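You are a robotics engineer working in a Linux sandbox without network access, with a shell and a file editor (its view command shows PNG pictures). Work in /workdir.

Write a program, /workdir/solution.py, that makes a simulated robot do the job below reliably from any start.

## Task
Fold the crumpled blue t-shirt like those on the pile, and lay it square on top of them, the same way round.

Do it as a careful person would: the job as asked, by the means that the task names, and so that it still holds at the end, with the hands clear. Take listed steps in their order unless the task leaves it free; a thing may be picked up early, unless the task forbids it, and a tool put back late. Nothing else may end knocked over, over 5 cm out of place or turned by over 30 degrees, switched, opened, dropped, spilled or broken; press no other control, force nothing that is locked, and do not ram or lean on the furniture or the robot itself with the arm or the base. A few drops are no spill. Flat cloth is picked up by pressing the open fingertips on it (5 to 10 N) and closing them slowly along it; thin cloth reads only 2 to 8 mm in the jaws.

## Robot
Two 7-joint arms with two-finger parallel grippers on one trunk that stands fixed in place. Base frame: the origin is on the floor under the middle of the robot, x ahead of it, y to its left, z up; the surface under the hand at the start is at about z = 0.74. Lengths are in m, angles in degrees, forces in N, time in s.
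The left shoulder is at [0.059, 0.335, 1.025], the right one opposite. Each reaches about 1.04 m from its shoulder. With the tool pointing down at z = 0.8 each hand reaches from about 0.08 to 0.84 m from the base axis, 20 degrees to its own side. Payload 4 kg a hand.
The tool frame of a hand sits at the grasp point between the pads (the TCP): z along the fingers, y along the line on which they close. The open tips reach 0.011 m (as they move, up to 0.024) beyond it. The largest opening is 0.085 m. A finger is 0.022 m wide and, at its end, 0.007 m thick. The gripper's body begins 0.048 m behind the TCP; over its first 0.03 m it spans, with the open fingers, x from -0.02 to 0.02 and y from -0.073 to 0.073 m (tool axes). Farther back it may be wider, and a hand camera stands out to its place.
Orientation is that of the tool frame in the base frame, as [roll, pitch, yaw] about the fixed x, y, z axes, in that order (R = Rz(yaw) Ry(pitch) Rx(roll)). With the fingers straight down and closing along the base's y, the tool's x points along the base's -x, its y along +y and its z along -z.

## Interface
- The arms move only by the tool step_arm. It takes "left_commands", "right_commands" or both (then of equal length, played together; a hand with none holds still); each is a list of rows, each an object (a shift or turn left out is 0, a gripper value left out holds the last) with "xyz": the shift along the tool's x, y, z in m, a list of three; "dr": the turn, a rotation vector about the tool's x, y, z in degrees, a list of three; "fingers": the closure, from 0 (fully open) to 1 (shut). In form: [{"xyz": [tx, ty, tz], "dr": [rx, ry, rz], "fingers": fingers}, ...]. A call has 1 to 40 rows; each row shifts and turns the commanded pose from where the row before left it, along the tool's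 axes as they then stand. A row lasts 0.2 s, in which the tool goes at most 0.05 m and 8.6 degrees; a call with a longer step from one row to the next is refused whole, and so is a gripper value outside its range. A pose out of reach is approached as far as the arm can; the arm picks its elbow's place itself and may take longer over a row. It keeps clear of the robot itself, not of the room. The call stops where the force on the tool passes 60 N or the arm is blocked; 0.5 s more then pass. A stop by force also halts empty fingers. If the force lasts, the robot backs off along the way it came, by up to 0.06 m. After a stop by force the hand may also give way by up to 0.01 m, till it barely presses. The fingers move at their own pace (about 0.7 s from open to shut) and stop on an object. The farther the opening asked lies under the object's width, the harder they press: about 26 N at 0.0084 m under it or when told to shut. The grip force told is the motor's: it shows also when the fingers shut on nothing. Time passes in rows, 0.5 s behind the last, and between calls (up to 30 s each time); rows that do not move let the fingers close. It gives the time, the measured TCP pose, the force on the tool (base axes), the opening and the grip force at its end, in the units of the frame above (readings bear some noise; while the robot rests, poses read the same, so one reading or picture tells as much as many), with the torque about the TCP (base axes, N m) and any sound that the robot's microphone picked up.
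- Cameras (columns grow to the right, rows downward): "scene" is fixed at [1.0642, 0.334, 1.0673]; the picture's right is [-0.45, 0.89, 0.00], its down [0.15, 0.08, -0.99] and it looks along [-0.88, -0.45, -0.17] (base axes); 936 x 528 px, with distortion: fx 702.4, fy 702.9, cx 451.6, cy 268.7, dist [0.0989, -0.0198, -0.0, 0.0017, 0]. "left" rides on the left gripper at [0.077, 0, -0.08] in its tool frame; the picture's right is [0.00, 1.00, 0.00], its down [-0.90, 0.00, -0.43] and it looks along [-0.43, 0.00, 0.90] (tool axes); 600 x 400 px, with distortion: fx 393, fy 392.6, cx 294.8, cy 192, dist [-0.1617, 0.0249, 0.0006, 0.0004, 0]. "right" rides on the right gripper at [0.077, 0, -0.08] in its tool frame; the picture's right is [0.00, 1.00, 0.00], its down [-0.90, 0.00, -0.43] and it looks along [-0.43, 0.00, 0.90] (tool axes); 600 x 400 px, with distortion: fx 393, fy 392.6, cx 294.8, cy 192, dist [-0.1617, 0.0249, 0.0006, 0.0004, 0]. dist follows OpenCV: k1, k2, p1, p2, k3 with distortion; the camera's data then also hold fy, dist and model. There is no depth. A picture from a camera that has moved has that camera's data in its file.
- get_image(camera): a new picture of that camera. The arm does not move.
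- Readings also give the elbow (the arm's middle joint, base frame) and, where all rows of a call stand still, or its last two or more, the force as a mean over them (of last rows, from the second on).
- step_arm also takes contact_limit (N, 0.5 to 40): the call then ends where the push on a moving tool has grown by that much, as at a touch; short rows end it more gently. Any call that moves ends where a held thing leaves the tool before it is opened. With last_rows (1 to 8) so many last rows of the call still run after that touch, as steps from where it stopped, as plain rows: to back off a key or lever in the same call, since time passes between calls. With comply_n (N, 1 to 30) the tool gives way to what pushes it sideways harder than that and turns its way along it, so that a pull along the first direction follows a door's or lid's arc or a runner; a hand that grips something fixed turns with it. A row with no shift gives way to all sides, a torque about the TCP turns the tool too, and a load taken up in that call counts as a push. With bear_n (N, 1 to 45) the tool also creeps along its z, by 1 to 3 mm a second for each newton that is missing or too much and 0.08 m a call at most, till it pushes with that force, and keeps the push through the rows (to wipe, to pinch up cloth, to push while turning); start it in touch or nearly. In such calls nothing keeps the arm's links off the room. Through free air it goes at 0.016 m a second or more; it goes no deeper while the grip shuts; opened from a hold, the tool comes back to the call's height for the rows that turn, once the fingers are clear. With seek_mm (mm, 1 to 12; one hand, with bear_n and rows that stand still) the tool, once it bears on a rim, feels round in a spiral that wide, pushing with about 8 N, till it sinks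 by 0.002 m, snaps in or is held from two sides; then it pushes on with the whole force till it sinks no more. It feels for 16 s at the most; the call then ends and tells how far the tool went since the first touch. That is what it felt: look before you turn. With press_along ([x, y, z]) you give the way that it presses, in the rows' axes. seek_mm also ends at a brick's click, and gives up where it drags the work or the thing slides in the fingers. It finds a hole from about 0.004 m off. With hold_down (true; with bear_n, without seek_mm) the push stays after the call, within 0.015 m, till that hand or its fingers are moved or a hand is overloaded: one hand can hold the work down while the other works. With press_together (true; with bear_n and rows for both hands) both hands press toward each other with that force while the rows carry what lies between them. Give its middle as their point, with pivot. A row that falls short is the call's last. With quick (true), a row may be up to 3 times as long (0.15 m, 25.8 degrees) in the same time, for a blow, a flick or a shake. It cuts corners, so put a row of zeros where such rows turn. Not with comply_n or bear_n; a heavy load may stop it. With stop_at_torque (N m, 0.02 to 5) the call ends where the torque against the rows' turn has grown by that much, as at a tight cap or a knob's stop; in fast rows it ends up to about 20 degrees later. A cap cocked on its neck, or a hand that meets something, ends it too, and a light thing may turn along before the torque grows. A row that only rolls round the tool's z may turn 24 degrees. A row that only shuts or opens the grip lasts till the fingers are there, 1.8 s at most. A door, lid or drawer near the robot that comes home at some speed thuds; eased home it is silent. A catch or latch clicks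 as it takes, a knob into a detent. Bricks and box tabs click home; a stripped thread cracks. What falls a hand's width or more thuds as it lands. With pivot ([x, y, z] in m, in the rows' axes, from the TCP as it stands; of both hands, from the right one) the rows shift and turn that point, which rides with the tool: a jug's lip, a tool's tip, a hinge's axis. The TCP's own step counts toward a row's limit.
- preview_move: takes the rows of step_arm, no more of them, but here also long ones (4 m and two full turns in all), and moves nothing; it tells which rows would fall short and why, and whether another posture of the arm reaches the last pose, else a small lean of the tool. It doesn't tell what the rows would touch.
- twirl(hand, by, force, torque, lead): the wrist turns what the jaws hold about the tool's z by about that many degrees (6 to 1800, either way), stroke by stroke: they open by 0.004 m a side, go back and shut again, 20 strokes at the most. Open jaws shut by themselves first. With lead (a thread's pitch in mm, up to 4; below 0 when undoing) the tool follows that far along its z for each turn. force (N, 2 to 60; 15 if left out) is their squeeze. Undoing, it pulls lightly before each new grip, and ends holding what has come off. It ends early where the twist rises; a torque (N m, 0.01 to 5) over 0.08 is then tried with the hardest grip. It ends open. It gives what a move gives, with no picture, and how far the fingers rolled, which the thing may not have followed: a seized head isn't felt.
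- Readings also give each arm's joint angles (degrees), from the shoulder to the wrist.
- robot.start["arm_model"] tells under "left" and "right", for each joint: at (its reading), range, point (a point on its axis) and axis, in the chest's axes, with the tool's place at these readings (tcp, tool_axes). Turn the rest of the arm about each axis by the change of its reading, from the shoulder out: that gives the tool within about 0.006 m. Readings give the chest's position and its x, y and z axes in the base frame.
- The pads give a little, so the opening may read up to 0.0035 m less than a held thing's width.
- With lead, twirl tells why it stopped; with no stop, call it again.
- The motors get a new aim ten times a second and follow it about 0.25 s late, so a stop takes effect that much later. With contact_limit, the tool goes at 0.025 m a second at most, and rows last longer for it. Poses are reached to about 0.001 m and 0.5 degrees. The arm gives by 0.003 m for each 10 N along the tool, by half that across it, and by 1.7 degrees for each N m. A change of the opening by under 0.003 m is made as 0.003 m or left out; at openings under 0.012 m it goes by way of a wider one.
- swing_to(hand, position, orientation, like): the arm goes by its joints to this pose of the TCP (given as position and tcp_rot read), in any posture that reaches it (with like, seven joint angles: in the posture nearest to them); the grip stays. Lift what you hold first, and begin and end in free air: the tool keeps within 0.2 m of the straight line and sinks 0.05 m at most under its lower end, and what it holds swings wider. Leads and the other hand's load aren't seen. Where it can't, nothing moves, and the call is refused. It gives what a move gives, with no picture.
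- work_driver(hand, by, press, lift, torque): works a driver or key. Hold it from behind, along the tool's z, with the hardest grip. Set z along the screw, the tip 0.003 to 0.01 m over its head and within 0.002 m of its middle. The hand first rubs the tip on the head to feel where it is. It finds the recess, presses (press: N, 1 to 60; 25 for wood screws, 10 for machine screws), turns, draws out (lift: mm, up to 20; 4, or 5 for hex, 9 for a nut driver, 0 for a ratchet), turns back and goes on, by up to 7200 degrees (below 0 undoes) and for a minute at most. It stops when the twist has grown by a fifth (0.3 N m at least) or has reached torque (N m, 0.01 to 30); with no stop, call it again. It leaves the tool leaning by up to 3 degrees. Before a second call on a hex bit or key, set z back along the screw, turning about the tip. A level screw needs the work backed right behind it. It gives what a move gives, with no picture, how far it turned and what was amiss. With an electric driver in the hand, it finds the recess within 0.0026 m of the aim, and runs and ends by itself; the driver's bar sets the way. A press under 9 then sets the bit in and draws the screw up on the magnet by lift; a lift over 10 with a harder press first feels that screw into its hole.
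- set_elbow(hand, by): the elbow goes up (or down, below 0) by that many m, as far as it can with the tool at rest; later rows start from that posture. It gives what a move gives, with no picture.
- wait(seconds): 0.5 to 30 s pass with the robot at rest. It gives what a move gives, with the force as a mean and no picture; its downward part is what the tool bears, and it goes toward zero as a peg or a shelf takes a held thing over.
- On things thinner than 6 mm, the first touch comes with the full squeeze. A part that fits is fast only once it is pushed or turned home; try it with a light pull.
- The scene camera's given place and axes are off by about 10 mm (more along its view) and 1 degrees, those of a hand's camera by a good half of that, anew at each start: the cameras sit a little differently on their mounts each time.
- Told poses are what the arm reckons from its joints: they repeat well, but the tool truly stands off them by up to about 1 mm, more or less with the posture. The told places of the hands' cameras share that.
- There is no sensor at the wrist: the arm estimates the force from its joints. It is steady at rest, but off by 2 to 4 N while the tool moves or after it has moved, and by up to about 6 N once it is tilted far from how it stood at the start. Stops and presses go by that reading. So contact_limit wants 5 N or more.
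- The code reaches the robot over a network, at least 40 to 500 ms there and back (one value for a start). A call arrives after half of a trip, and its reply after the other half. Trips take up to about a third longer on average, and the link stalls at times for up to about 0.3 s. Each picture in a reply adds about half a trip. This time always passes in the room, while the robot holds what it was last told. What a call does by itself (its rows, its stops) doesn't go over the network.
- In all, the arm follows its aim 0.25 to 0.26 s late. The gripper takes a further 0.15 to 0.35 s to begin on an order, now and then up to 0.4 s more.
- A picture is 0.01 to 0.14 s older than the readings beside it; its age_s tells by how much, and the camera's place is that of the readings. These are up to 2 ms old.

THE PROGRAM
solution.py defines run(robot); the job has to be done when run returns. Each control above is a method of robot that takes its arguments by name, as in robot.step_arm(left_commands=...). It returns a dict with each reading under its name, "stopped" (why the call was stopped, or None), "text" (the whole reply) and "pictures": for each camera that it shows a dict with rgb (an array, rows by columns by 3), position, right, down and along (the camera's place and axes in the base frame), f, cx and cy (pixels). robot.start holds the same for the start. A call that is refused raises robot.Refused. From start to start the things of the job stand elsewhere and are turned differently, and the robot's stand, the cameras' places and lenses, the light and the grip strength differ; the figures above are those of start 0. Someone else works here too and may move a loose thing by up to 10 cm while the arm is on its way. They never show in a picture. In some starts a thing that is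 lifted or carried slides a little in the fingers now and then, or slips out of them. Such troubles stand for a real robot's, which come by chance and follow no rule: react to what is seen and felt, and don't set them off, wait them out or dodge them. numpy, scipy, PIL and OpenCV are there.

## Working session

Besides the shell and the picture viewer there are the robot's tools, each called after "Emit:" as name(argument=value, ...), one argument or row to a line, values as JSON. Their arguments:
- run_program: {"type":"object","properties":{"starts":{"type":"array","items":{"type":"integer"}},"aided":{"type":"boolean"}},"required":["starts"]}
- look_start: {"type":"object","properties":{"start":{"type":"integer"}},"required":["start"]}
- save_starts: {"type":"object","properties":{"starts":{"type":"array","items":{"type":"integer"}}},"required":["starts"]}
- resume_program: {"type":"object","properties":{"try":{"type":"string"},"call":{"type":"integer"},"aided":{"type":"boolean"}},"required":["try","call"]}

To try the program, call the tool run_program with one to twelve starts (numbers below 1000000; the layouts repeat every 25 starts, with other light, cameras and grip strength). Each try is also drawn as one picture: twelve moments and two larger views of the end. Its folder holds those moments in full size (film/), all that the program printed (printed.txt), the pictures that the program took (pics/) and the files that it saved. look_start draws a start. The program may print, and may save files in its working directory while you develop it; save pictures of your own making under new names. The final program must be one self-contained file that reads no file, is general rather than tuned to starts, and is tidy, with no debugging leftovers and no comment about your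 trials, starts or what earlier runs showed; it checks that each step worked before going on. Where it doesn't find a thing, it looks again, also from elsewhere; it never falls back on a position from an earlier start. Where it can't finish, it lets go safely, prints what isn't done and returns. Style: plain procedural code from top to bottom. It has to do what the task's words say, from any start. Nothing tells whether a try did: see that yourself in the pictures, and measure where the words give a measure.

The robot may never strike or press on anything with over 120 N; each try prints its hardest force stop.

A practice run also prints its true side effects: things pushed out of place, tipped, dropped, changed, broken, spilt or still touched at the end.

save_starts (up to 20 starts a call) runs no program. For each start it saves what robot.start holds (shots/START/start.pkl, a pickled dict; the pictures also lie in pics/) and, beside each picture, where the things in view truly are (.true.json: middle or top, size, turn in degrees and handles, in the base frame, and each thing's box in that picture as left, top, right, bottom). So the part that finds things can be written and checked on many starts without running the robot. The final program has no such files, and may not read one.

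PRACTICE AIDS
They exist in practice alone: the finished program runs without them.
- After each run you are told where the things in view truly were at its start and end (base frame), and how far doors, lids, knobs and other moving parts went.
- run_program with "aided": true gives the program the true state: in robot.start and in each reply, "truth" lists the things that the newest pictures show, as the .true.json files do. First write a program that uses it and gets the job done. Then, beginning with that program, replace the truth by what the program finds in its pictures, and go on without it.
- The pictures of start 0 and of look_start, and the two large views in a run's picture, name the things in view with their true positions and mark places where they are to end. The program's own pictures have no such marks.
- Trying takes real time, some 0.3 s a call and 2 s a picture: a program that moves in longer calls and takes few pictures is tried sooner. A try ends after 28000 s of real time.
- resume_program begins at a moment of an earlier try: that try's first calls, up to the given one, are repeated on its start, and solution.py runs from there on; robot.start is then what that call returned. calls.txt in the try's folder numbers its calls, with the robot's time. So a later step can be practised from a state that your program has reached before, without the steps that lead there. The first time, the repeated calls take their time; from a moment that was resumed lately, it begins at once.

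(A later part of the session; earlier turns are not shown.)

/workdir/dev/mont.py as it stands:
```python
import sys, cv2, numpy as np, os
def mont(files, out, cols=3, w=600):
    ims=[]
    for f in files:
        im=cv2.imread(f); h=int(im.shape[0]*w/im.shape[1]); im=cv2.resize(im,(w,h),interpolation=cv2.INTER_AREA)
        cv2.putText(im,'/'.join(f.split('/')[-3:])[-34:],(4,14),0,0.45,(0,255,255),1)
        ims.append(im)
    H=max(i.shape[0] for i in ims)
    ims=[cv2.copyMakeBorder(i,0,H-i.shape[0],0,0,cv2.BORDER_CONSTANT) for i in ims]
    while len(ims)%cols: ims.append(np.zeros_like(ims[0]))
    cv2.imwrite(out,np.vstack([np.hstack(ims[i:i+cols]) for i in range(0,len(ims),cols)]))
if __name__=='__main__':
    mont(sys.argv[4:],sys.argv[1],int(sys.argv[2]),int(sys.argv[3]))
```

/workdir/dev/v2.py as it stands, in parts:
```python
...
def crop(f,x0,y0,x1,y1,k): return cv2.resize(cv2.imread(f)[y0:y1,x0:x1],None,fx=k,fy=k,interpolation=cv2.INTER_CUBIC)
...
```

```bash
cd /workdir; cat dev/wrap2.py dev/var.py dev/mk.sh; for s in 353 306 362; do echo == $s; grep -v '^   #' runs/023_start$s/log.txt | cut -c1-220; done
```

```text
# ---- dev wrapper ----
import sys as _sys, os as _os, time as _time, traceback as _tb, pickle as _pk
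_D = {"n": 0, "truth": []}
def _start():
    return int(_os.getcwd().split("start")[-1].split("_")[0])
def _fmt(x):
    if isinstance(x, dict):
        return "{" + ", ".join("%s: %s" % (k, _fmt(v)) for k, v in x.items() if k not in ("mask", "outline")) + "}"
    if isinstance(x, np.ndarray):
        return str(np.round(x, 3).tolist())
    if isinstance(x, (tuple, list)):
        return "(" + ", ".join(_fmt(v) for v in x) + ")"
    if isinstance(x, (float, np.floating)):
        return "%.3f" % x
    return str(x)
class _Proxy:
    def __init__(s, robot):
        s.r = robot; s.start = robot.start; s.Refused = robot.Refused
    def __getattr__(s, name):
        f = getattr(s.r, name)
        def g(**kw):
            t0 = _time.time(); s0 = readings.get("t", 0)
            try:
                r = f(**kw)
            except s.Refused as e:
                print("   REFUSED", name, e); raise
            _D["n"] += 1
            if name == "get_image":
                for t in r.get("truth", []):
                    if t["name"] == "works t-shirt": _D["shirt"] = t
                _D["truth"] = r.get("truth", [])
                return r
            hands = [h for h in HANDS if h + "_commands" in kw or kw.get("hand") == h]
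            txt = [l[:150] for l in r["text"].split("\n") if l and not l.startswith(("t:", "left_", "right_", "chest", "left joints", "right joints"))]
            print("   #%d %s t=%.1f dt=%.1f real=%.0f" % (_D["n"], name[:5], r["t"], r["t"] - s0, _time.time() - t0), " ".join("%s p%s F%s w%.4f q%s" % (h[0], np.round(r[h + "_position"], 3).tolist(), [int(a) for a in r[h + "_force"]], r[h + "_gripper_width"], [int(a) for a in r[h + "_joint angles"]]) for h in hands), txt or "")
            return r
        return g
def _trace(name, enter):
    f = globals()[name]
    def g(*a, **k):
        if enter: print(">", name, "t=%.0f" % readings.get("t", 0), "call", _D["n"], *[_fmt(x) for x in a[1:] if isinstance(x, (str, float)) or name == "pinch"])
        r = f(*a, **k)
        if r is not None or not enter: print("<", name, _fmt(r))
        return r
    globals()[name] = g
for _n in "survey clear_lane slide_pile take_two_tips lay_out fold_sleeve fold_hem_corner fold_in_half lay_on_pile let_go pinch take_off".split():
    if _n in globals(): _trace(_n, True)
for _n in "pile_outline logo_height hem_frame body_frame unflatness strip_edges find_fold faults fold_edge".split():
    if _n in globals(): _trace(_n, False)
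def _save(image, tag):
    cv2.imwrite("o_%03d_%s.png" % (_D["n"], tag), np.clip(image[:, :, ::-1], 0, 255).astype(np.uint8))
def _caller():
    f = _sys._getframe(2)
    while f.f_code.co_name in ("g", "look_at_shirt", "shirt_view", "_sv", "_pv", "_rect"): f = f.f_back
    return f.f_code.co_name
_pv0, _rect0 = plan_view, rectified
def _pv(pictures, z):
    im = _pv0(pictures, z); _save(im, _caller())
    t = _D.get("shirt", {})
    print("  view", _D["n"], _caller(), t.get("own_corners"), t.get("neck"), t.get("lies_open"), t.get("top_z"))
    return im
def _rect(picture, z):
    r = _rect0(picture, z)
    c = _sys._getframe(1).f_code.co_name
    if c in ("faults", "fold_sleeve", "fold_edge", "pile_outline"):
        _save(r[0], c)
        if c in ("faults", "pile_outline"):
            print("  truth", [(t["name"][:6], t["centre"], t.get("yaw"), t.get("size"), t.get("corners"), t.get("top_z"), t.get("neck")) for t in _D["truth"] if "shirt" in t["name"]])
    return r
plan_view, rectified = _pv, _rect
_run = run
def run(robot):
    out = _sys.stdout
    _sys.stdout = open("log.txt", "w", buffering=1)
    try:
        _variant(_start())
        print("tune", TUNE if "TUNE" in globals() else None)
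        _run(_Proxy(robot))
        print("mounts", _fmt({h: m * 1000 for h, m in mounts.items()}))
    except Exception as e:
        _tb.print_exc(file=_sys.stdout)
        out.write("EXC %r\n" % (e,))
    _sys.stdout = out
def _variant(n):
    global PATIENCE
    PATIENCE = 330
    k = n // 25
    TUNE.update(sleeve_yaw=[0, 90][k % 2], sleeve_wipe=[0.0, 0.035][k // 2 % 2], wipe=0.04, hem=0.122, inset=0.035)
#!/bin/bash
cd /workdir; cat dev/main.py dev/wrap2.py dev/var.py > solution.py
== 353
tune {'hem': 0.122, 'wipe': 0.04, 'sleeve_yaw': 0, 'sleeve_wipe': 0.035, 'inset': 0.035, 'taut': 0.0}
> survey t=0 call 0
  view 5 survey [[0.437, 0.079, 0.742], [0.489, -0.011, 0.741], [0.597, 0.125, 0.741], [0.348, 0.041, 0.741]] [0.515, 0.132, 0.742] 0.16 0.843
  view 8 survey [[0.437, 0.079, 0.742], [0.489, -0.011, 0.741], [0.597, 0.125, 0.741], [0.348, 0.041, 0.741]] [0.515, 0.132, 0.742] 0.16 0.843
< logo_height 0.795
  truth [('works ', [0.512, 0.097, 0.77], None, None, [[0.622, 0.0, 0.765], [0.565, 0.237, 0.742], [0.351, 0.106, 0.745], [0.355, 0.016, 0.745]], 0.843, [0.515, 0.132, 0.742])]
< pile_outline {frame: [0.481, -0.386, 0.0], length: 0.352, width: 0.282, top: 0.795, logo: (-0.005, -0.002)}
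  view 11 table_edges [[0.437, 0.079, 0.742], [0.489, -0.011, 0.741], [0.597, 0.125, 0.741], [0.348, 0.041, 0.741]] [0.515, 0.132, 0.742] 0.16 0.843
< survey ({front: 0.250, back: 1.010, right: -0.798, left: 0.592}, {frame: [0.481, -0.386, 0.0], length: 0.352, width: 0.282, top: 0.795, logo: (-0.005, -0.002)})
> clear_lane t=26 call 11
< clear_lane [0.25, 0.154, -4.0]
  view 14 spread_shirt [[0.437, 0.079, 0.742], [0.489, -0.011, 0.741], [0.597, 0.125, 0.741], [0.348, 0.041, 0.741]] [0.515, 0.132, 0.742] 0.16 0.843
< hem_frame None
> take_two_tips t=38 call 14
> pinch t=42 call 15 {left: ([0.36, 0.041], -20)} [0.506, 0.092] 0.400
  view 20 take_two_tips [[0.482, 0.158, 0.76], [0.57, 0.012, 0.747], [0.518, -0.03, 0.741], [0.453, 0.443, 1.114]] [0.515, 0.33, 0.762] 0.23 1.139
> pinch t=64 call 20 {right: ([0.506, -0.034], 10)} [0.45, 0.444] 0.400
> lay_out t=75 call 22 0.450 -0.490 0.760
< lay_out [0.312, -0.178]
  view 29 spread_shirt [[0.786, 0.398, 0.742], [0.783, -0.058, 0.742], [0.328, -0.156, 0.75], [0.312, 0.506, 0.746]] [0.463, 0.177, 0.746] 0.72 0.773
< hem_frame [0.108, 0.18, -1.023]
< body_frame [0.108, 0.184, -0.738]
> pinch t=96 call 29 {left: ([0.763, 0.372], 0), right: ([0.76, -0.032], 0)} [0.535, 0.176]
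> lay_out t=108 call 31 0.640 0.660 0.472
< lay_out [0.904, -0.109]
  view 38 spread_shirt [[0.972, 0.328, 0.742], [0.917, -0.117, 0.741], [0.392, -0.088, 0.741], [0.403, 0.385, 0.741]] [0.284, 0.158, 0.746] 0.92 0.777
< hem_frame [0.264, 0.158, -4.16]
< body_frame [0.265, 0.17, -5.608]
< unflatness 0.011
> fold_sleeve t=128 call 38 left 0.141
> pinch t=128 call 38 {left: ([0.44, 0.417], -5.608)} [0.613, 0.134]
> fold_sleeve t=151 call 45 right 0.141
> pinch t=151 call 45 {right: ([0.388, -0.113], -5.608)} [0.613, 0.134]
  view 55 fold_sides [[0.934, 0.332, 0.742], [0.884, -0.121, 0.742], [0.407, 0.113, 0.751], [0.389, 0.223, 0.75]] [0.285, 0.162, 0.742] 0.62 0.772
> fold_hem_corner t=172 call 55 left
> pinch t=172 call 55 {left: ([0.917, 0.302], 0)} [0.639, 0.13]
> fold_hem_corner t=188 call 60 right
> pinch t=188 call 60 {right: ([0.875, -0.088], 0)} [0.639, 0.13]
  view 68 fold_sides [[0.939, 0.137, 0.752], [0.934, 0.078, 0.76], [0.416, 0.11, 0.751], [0.395, 0.222, 0.75]] [0.291, 0.158, 0.742] 0.48 0.772
< strip_edges [[0.142, 0.14, 0.139, 0.137, 0.135, 0.133, 0.131, 0.126, 0.121], [0.141, 0.134, 0.127, 0.114, 0.111, 0.109, 0.106, 0.103, 0.098]]
> fold_in_half t=207 call 68
> pinch t=207 call 68 {left: ([0.943, 0.205], 0), right: ([0.926, 0.027], 0)} [0.605, 0.145]
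  truth [('works ', [0.458, 0.155, 0.754], None, None, [[0.614, 0.282, 0.757], [0.319, 0.302, 0.749], [0.3, 0.024, 0.755], [0.591, 0.018, 0.767]], 0.796, [0.291, 0.158, 0.742])]
< pile_outline {frame: [0.482, -0.387, 0.0], length: 0.354, width: 0.284, top: 0.795, logo: (-0.006, -0.001)}
  view 78 fold_and_stack [[0.364, 0.18, 0.781], [0.313, 0.141, 0.75], [0.414, 0.11, 0.752], [0.397, 0.22, 0.749]] [0.291, 0.158, 0.742] 0.26 0.796
< find_fold ([0.606, 0.15, -5.608], 0.268, 0.342, -0.008)
> lay_on_pile t=235 call 78 0.268
> pinch t=235 call 78 {left: ([0.596, 0.25], 84.392), right: ([0.577, 0.053], -95.608)} [0.407, 0.169] 0.200 12
  truth [('works ', [0.451, -0.396, 0.816], None, None, [[0.631, -0.305, 0.805], [0.313, -0.259, 0.824], [0.307, -0.516, 0.824], [0.609, -0.528, 0.806]], 0.85, [0.617, -0.379, 0.8])]
< faults (0.016, [-0.009, -0.005], 3.498)
mounts {left: [2.988, 16.424, 3.442, -0.436, 4.886, -3.155], right: [-8.269, 0.027, 2.037, -0.577, -0.845, -13.407]}
== 306
tune {'hem': 0.122, 'wipe': 0.04, 'sleeve_yaw': 0, 'sleeve_wipe': 0.0, 'inset': 0.035, 'taut': 0.0}
> survey t=0 call 0
  view 5 survey [[0.421, 0.049, 0.742], [0.476, -0.038, 0.741], [0.577, 0.104, 0.741], [0.333, 0.006, 0.741]] [0.496, 0.106, 0.742] 0.16 0.843
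  view 8 survey [[0.421, 0.049, 0.742], [0.476, -0.038, 0.741], [0.577, 0.104, 0.741], [0.333, 0.006, 0.741]] [0.496, 0.106, 0.742] 0.16 0.843
< logo_height 0.792
  truth [('works ', [0.494, 0.071, 0.77], None, None, [[0.609, -0.02, 0.765], [0.54, 0.214, 0.742], [0.333, 0.071, 0.745], [0.341, -0.018, 0.745]], 0.843, [0.496, 0.106, 0.742])]
< pile_outline {frame: [0.433, -0.342, 1.736], length: 0.355, width: 0.286, top: 0.792, logo: (-0.004, 0.002)}
  view 11 table_edges [[0.421, 0.049, 0.742], [0.476, -0.038, 0.741], [0.577, 0.104, 0.741], [0.333, 0.006, 0.741]] [0.496, 0.106, 0.742] 0.16 0.843
< survey ({front: 0.202, back: 0.962, right: -0.750, left: 0.646}, {frame: [0.433, -0.342, 1.736], length: 0.355, width: 0.286, top: 0.792, logo: (-0.004, 0.002)})
> clear_lane t=25 call 11
< clear_lane [0.202, 0.228, -8.0]
  view 14 spread_shirt [[0.421, 0.049, 0.742], [0.476, -0.038, 0.741], [0.577, 0.104, 0.741], [0.333, 0.006, 0.741]] [0.496, 0.106, 0.742] 0.16 0.843
< hem_frame None
> take_two_tips t=36 call 14
> pinch t=40 call 15 {left: ([0.347, 0.005], -20)} [0.49, 0.065] 0.400
  view 20 take_two_tips [[0.438, 0.227, 0.77], [0.536, 0.055, 0.747], [0.406, 0.026, 0.742], [0.395, 0.522, 1.112]] [0.507, 0.362, 0.793] 0.25 1.137
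> pinch t=58 call 20 {right: ([0.388, 0.038], 10)} [0.402, 0.518] 0.400
> lay_out t=69 call 22 0.450 -0.490 0.760
< lay_out [0.265, -0.127]
  view 29 spread_shirt [[0.723, 0.461, 0.742], [0.725, 0.015, 0.741], [0.284, -0.118, 0.757], [0.248, 0.566, 0.755]] [0.397, 0.226, 0.746] 0.7 0.773
< hem_frame [0.058, 0.238, 0.498]
< body_frame [0.058, 0.229, 1.451]
> pinch t=90 call 29 {left: ([0.713, 0.451], 0), right: ([0.716, 0.036], 0)} [0.487, 0.239]
> lay_out t=102 call 31 0.640 0.660 0.472
< lay_out [0.827, -0.079]
  view 38 spread_shirt [[0.927, 0.344, 0.742], [0.828, -0.092, 0.741], [0.341, -0.023, 0.744], [0.373, 0.456, 0.742]] [0.246, 0.216, 0.742] 0.92 0.766
< hem_frame [0.23, 0.26, -10.954]
< body_frame [0.223, 0.223, -7.676]
< unflatness 0.011
> fold_sleeve t=124 call 38 left 0.143
> pinch t=124 call 38 {left: ([0.408, 0.475], -7.676)} [0.573, 0.176]
> fold_sleeve t=140 call 45 right 0.143
> pinch t=140 call 45 {right: ([0.336, -0.056], -7.676)} [0.573, 0.176]
  view 55 fold_sides [[0.903, 0.35, 0.742], [0.826, -0.092, 0.742], [0.351, 0.121, 0.758], [0.347, 0.263, 0.753]] [0.248, 0.221, 0.742] 0.62 0.776
> fold_hem_corner t=158 call 55 left
> pinch t=158 call 55 {left: ([0.892, 0.323], 0)} [0.599, 0.166]
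> fold_hem_corner t=176 call 60 right
> pinch t=176 call 60 {right: ([0.823, -0.064], 0)} [0.599, 0.166]
  view 68 fold_sides [[0.891, 0.177, 0.764], [0.885, 0.103, 0.758], [0.367, 0.118, 0.759], [0.351, 0.261, 0.753]] [0.255, 0.211, 0.742] 0.47 0.785
< strip_edges [[0.14, 0.142, 0.142, 0.141, 0.137, 0.135, 0.131, 0.123, 0.106], [0.147, 0.139, 0.132, 0.127, 0.117, 0.104, 0.1, 0.093, 0.09]]
> fold_in_half t=196 call 68
> pinch t=196 call 68 {left: ([0.892, 0.221], 0), right: ([0.871, 0.064], 0)} [0.559, 0.185]
  truth [('works ', [0.422, 0.198, 0.754], None, None, [[0.571, 0.325, 0.748], [0.286, 0.344, 0.749], [0.264, 0.07, 0.76], [0.564, 0.064, 0.767]], 0.798, [0.255, 0.211, 0.742])]
< pile_outline {frame: [0.435, -0.338, 0.0], length: 0.356, width: 0.286, top: 0.792, logo: (-0.006, -0.001)}
  view 78 fold_and_stack [[0.283, 0.255, 0.769], [0.285, 0.14, 0.752], [0.363, 0.124, 0.755], [0.348, 0.26, 0.749]] [0.255, 0.211, 0.742] 0.26 0.798
< find_fold ([0.575, 0.184, -7.676], 0.279, 0.354, -0.078)
> lay_on_pile t=221 call 78 0.279
> pinch t=221 call 78 {left: ([0.569, 0.29], 82.324), right: ([0.541, 0.084], -97.676)} [0.377, 0.211] 0.200 12
  truth [('works ', [0.406, -0.348, 0.815], None, None, [[0.57, -0.223, 0.809], [0.261, -0.208, 0.82], [0.256, -0.455, 0.821], [0.56, -0.499, 0.8]], 0.844, [0.58, -0.359, 0.802])]
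< faults (0.019, [-0.002, -0.015], -0.244)
mounts {left: [6.672, -4.961, -11.996, -1.233, -8.631, -1.047], right: [-1.281, 3.883, 4.95, -4.985, -3.415, 1.87]}
== 362
tune {'hem': 0.122, 'wipe': 0.04, 'sleeve_yaw': 0, 'sleeve_wipe': 0.035, 'inset': 0.035, 'taut': 0.0}
> survey t=0 call 0
  view 5 survey [[0.391, -0.174, 0.742], [0.444, -0.263, 0.741], [0.55, -0.126, 0.741], [0.302, -0.213, 0.741]] [0.469, -0.12, 0.742] 0.16 0.843
  view 8 survey [[0.391, -0.174, 0.742], [0.444, -0.263, 0.741], [0.55, -0.126, 0.741], [0.302, -0.213, 0.741]] [0.469, -0.12, 0.742] 0.16 0.843
< logo_height 0.793
  truth [('works ', [0.466, -0.155, 0.77], None, None, [[0.577, -0.249, 0.765], [0.517, -0.014, 0.741], [0.305, -0.148, 0.745], [0.31, -0.238, 0.745]], 0.843, [0.469, -0.12, 0.742])]
< pile_outline {frame: [0.436, -0.539, 0.0], length: 0.354, width: 0.284, top: 0.793, logo: (-0.006, -0.002)}
  view 11 table_edges [[0.391, -0.174, 0.742], [0.444, -0.263, 0.741], [0.55, -0.126, 0.741], [0.302, -0.213, 0.741]] [0.469, -0.12, 0.742] 0.16 0.843
< survey ({front: 0.202, back: 0.964, right: -0.950, left: 0.446}, {frame: [0.436, -0.539, 0.0], length: 0.354, width: 0.284, top: 0.793, logo: (-0.006, -0.002)})
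> clear_lane t=26 call 11
< clear_lane [0.222, 0.001, 0.0]
  view 14 spread_shirt [[0.391, -0.174, 0.742], [0.444, -0.263, 0.741], [0.55, -0.126, 0.741], [0.302, -0.213, 0.741]] [0.469, -0.12, 0.742] 0.16 0.843
< hem_frame None
> take_two_tips t=38 call 14
> pinch t=44 call 15 {left: ([0.319, -0.216], -20)} [0.463, -0.162] 0.400
  view 20 take_two_tips [[0.405, 0.02, 0.765], [0.523, -0.144, 0.757], [0.459, -0.207, 0.741], [0.393, 0.29, 1.114]] [0.453, 0.128, 0.781] 0.24 1.137
> pinch t=62 call 20 {right: ([0.45, -0.208], 10)} [0.402, 0.291] 0.400
> lay_out t=70 call 22 0.450 -0.490 0.760
< lay_out [0.258, -0.345]
  view 29 spread_shirt [[0.713, 0.258, 0.742], [0.712, -0.199, 0.741], [0.27, -0.346, 0.747], [0.252, 0.347, 0.765]] [0.386, 0.003, 0.746] 0.72 0.774
< hem_frame [0.042, 0.028, 0.248]
< body_frame [0.042, 0.003, 2.941]
> pinch t=92 call 29 {left: ([0.696, 0.243], 0), right: ([0.702, -0.177], 0)} [0.466, 0.024]
> lay_out t=104 call 31 0.640 0.660 0.472
< lay_out [0.892, -0.221]
  view 38 spread_shirt [[0.91, 0.238, 0.742], [0.911, -0.236, 0.745], [0.361, -0.238, 0.741], [0.336, 0.225, 0.741]] [0.247, -0.03, 0.742] 0.93 0.767
< hem_frame [0.229, -0.005, 0.241]
< body_frame [0.229, -0.025, 2.319]
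< unflatness 0.008
> fold_sleeve t=126 call 38 left 0.142
> pinch t=126 call 38 {left: ([0.368, 0.254], 2.319)} [0.582, -0.01]
> fold_sleeve t=148 call 45 right 0.142
> pinch t=148 call 45 {right: ([0.389, -0.278], 2.319)} [0.582, -0.01]
  view 55 fold_sides [[0.865, 0.229, 0.742], [0.886, -0.241, 0.745], [0.354, -0.093, 0.752], [0.339, 0.036, 0.751]] [0.25, -0.026, 0.742] 0.62 0.779
> fold_hem_corner t=166 call 55 left
> pinch t=166 call 55 {left: ([0.859, 0.197], 0)} [0.61, -0.015]
> fold_hem_corner t=186 call 60 right
> pinch t=186 call 60 {right: ([0.871, -0.215], 0)} [0.61, -0.015]
  view 68 fold_sides [[0.901, 0.047, 0.754], [0.895, -0.03, 0.757], [0.358, -0.095, 0.752], [0.344, 0.035, 0.752]] [0.251, -0.026, 0.742] 0.48 0.778
< strip_edges [[0.14, 0.141, 0.14, 0.139, 0.136, 0.134, 0.129, 0.122, 0.111], [0.137, 0.131, 0.131, 0.125, 0.12, 0.119, 0.111, 0.107, 0.097]]
> fold_in_half t=206 call 68
> pinch t=206 call 68 {left: ([0.889, 0.095], 0), right: ([0.896, -0.075], 0)} [0.569, -0.005]
  truth [('works ', [0.424, -0.015, 0.754], None, None, [[0.57, -0.15, 0.765], [0.563, 0.124, 0.746], [0.267, 0.109, 0.751], [0.271, -0.15, 0.753]], 0.8, [0.25, -0.025, 0.742])]
< pile_outline {frame: [0.436, -0.539, 0.0], length: 0.354, width: 0.284, top: 0.793, logo: (-0.006, -0.002)}
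  view 78 fold_and_stack [[0.314, 0.048, 0.772], [0.294, -0.055, 0.753], [0.356, -0.096, 0.749], [0.342, 0.034, 0.749]] [0.25, -0.025, 0.742] 0.27 0.8
< find_fold ([0.578, -0.011, 2.319], 0.286, 0.349, -0.009)
> lay_on_pile t=230 call 78 0.286
> pinch t=230 call 78 {left: ([0.554, 0.097], 92.319), right: ([0.563, -0.119], -87.681)} [0.378, -0.019] 0.200 12
  truth [('works ', [0.41, -0.552, 0.817], None, None, [[0.569, -0.677, 0.806], [0.604, -0.471, 0.8], [0.27, -0.415, 0.823], [0.26, -0.675, 0.825]], 0.847, [0.59, -0.542, 0.8])]
< faults (0.009, [0.011, -0.012], -0.560)
mounts {left: [-1.522, 8.459, 2.503, -5.362, 5.742, -2.874], right: [3.063, 5.024, -5.448, 2.344, -5.404, 1.421]}
```

```bash
cd /workdir; ls runs/023_start353; python3 dev/mont.py dev/m.png 3 600 runs/023_start353/o_0{38,55,68,78}*.png runs/023_start353/o_*faults.png runs/023_start306/o_*faults.png runs/023_start362/o_*faults.png
```

```text
calls.txt
film
film.png
log.txt
o_005_survey.png
o_008_survey.png
o_011_pile_outline.png
o_011_table_edges.png
o_014_spread_shirt.png
o_020_take_two_tips.png
o_029_spread_shirt.png
o_038_spread_shirt.png
o_042_fold_sleeve.png
o_049_fold_sleeve.png
o_055_fold_sides.png
o_068_fold_sides.png
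o_075_pile_outline.png
o_078_fold_and_stack.png
o_086_faults.png
pics
printed.txt
solution.py
```

View /workdir/runs/023_start353/film.png

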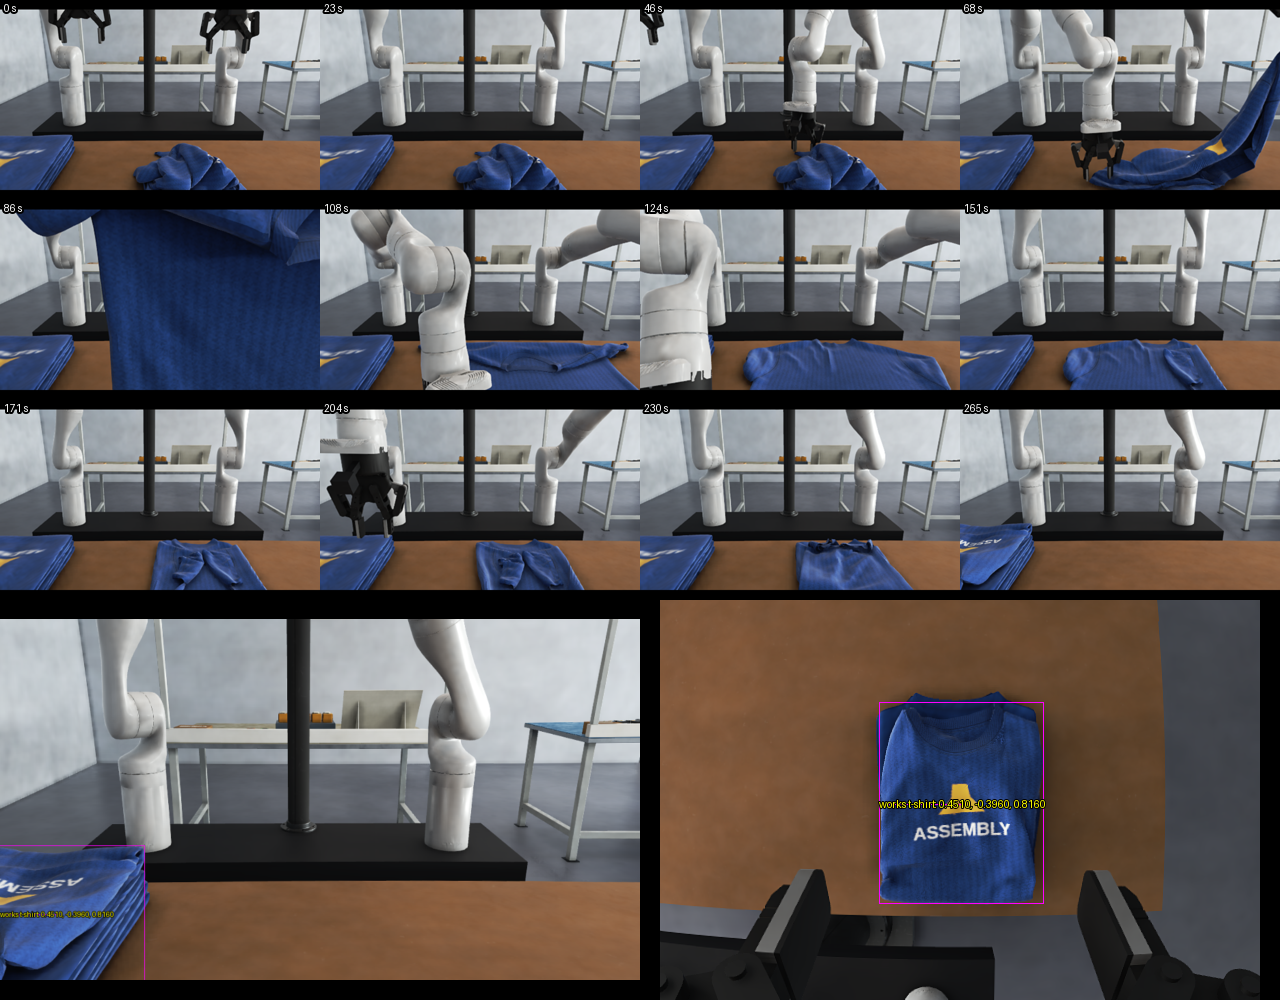

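```bash
cd /workdir; cat > dev/crop.py <<'E'
import sys, cv2, numpy as np
# crop.py out cols scale x0 x1 y0 y1 files... (x,y in base frame; 'a' = auto around blue)
out, cols, sc = sys.argv[1], int(sys.argv[2]), float(sys.argv[3])
x0,x1,y0,y1 = map(float, sys.argv[4:8])
ims=[]
for f in sys.argv[8:]:
    dy=0
    if '@' in f: f,dy=f.split('@'); dy=float(dy)
    im=cv2.imread(f)
    r0,r1=int((1.2-x1)/.002),int((1.2-x0)/.002); c0,c1=int((1.25-y1-dy)/.002),int((1.25-y0-dy)/.002)
    im=cv2.copyMakeBorder(im,300,300,300,300,cv2.BORDER_CONSTANT)[r0+300:r0+300+int((x1-x0)/.002),c0+300:c0+300+int((y1-y0)/.002)]
    im=cv2.resize(im,None,fx=sc,fy=sc,interpolation=cv2.INTER_CUBIC)
    im=np.clip(im.astype(float)*1.35,0,255).astype(np.uint8)
    cv2.putText(im,f.replace('runs/','').replace('start','').replace('.png','')[:34],(3,13),0,0.42,(255,255,255),1)
    ims.append(im)
while len(ims)%cols: ims.append(np.zeros_like(ims[0]))
cv2.imwrite(out,np.vstack([np.hstack(ims[i:i+cols]) for i in range(0,len(ims),cols)]))
E
python3 dev/crop.py dev/m.png 3 2 0.15 0.75 -0.25 0.25 runs/023_start353/o_086_faults.png@-0.39 runs/023_start306/o_*faults.png@-0.34 runs/023_start362/o_*faults.png@-0.54 2>&1 | tail -3; ls runs/023_start306/o_*faults* runs/023_start362/o_*faults*
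```

```text
    im=cv2.resize(im,None,fx=sc,fy=sc,interpolation=cv2.INTER_CUBIC)
cv2.error: OpenCV(4.12.0) /io/opencv/modules/imgproc/src/resize.cpp:4208: error: (-215:Assertion failed) !ssize.empty() in function 'resize'

runs/023_start306/o_086_faults.png
runs/023_start362/o_086_faults.png
```

```bash
cd /workdir; python3 dev/crop.py dev/m.png 3 2 0.15 0.75 -0.25 0.25 runs/023_start353/o_086_faults.png@-0.39 runs/023_start306/o_086_faults.png@-0.34 runs/023_start362/o_086_faults.png@-0.54 runs/023_start353/o_075_pile_outline.png@-0.39 runs/023_start306/o_075_pile_outline.png@-0.34 runs/023_start362/o_075_pile_outline.png@-0.54
```

```text
(no output)
```

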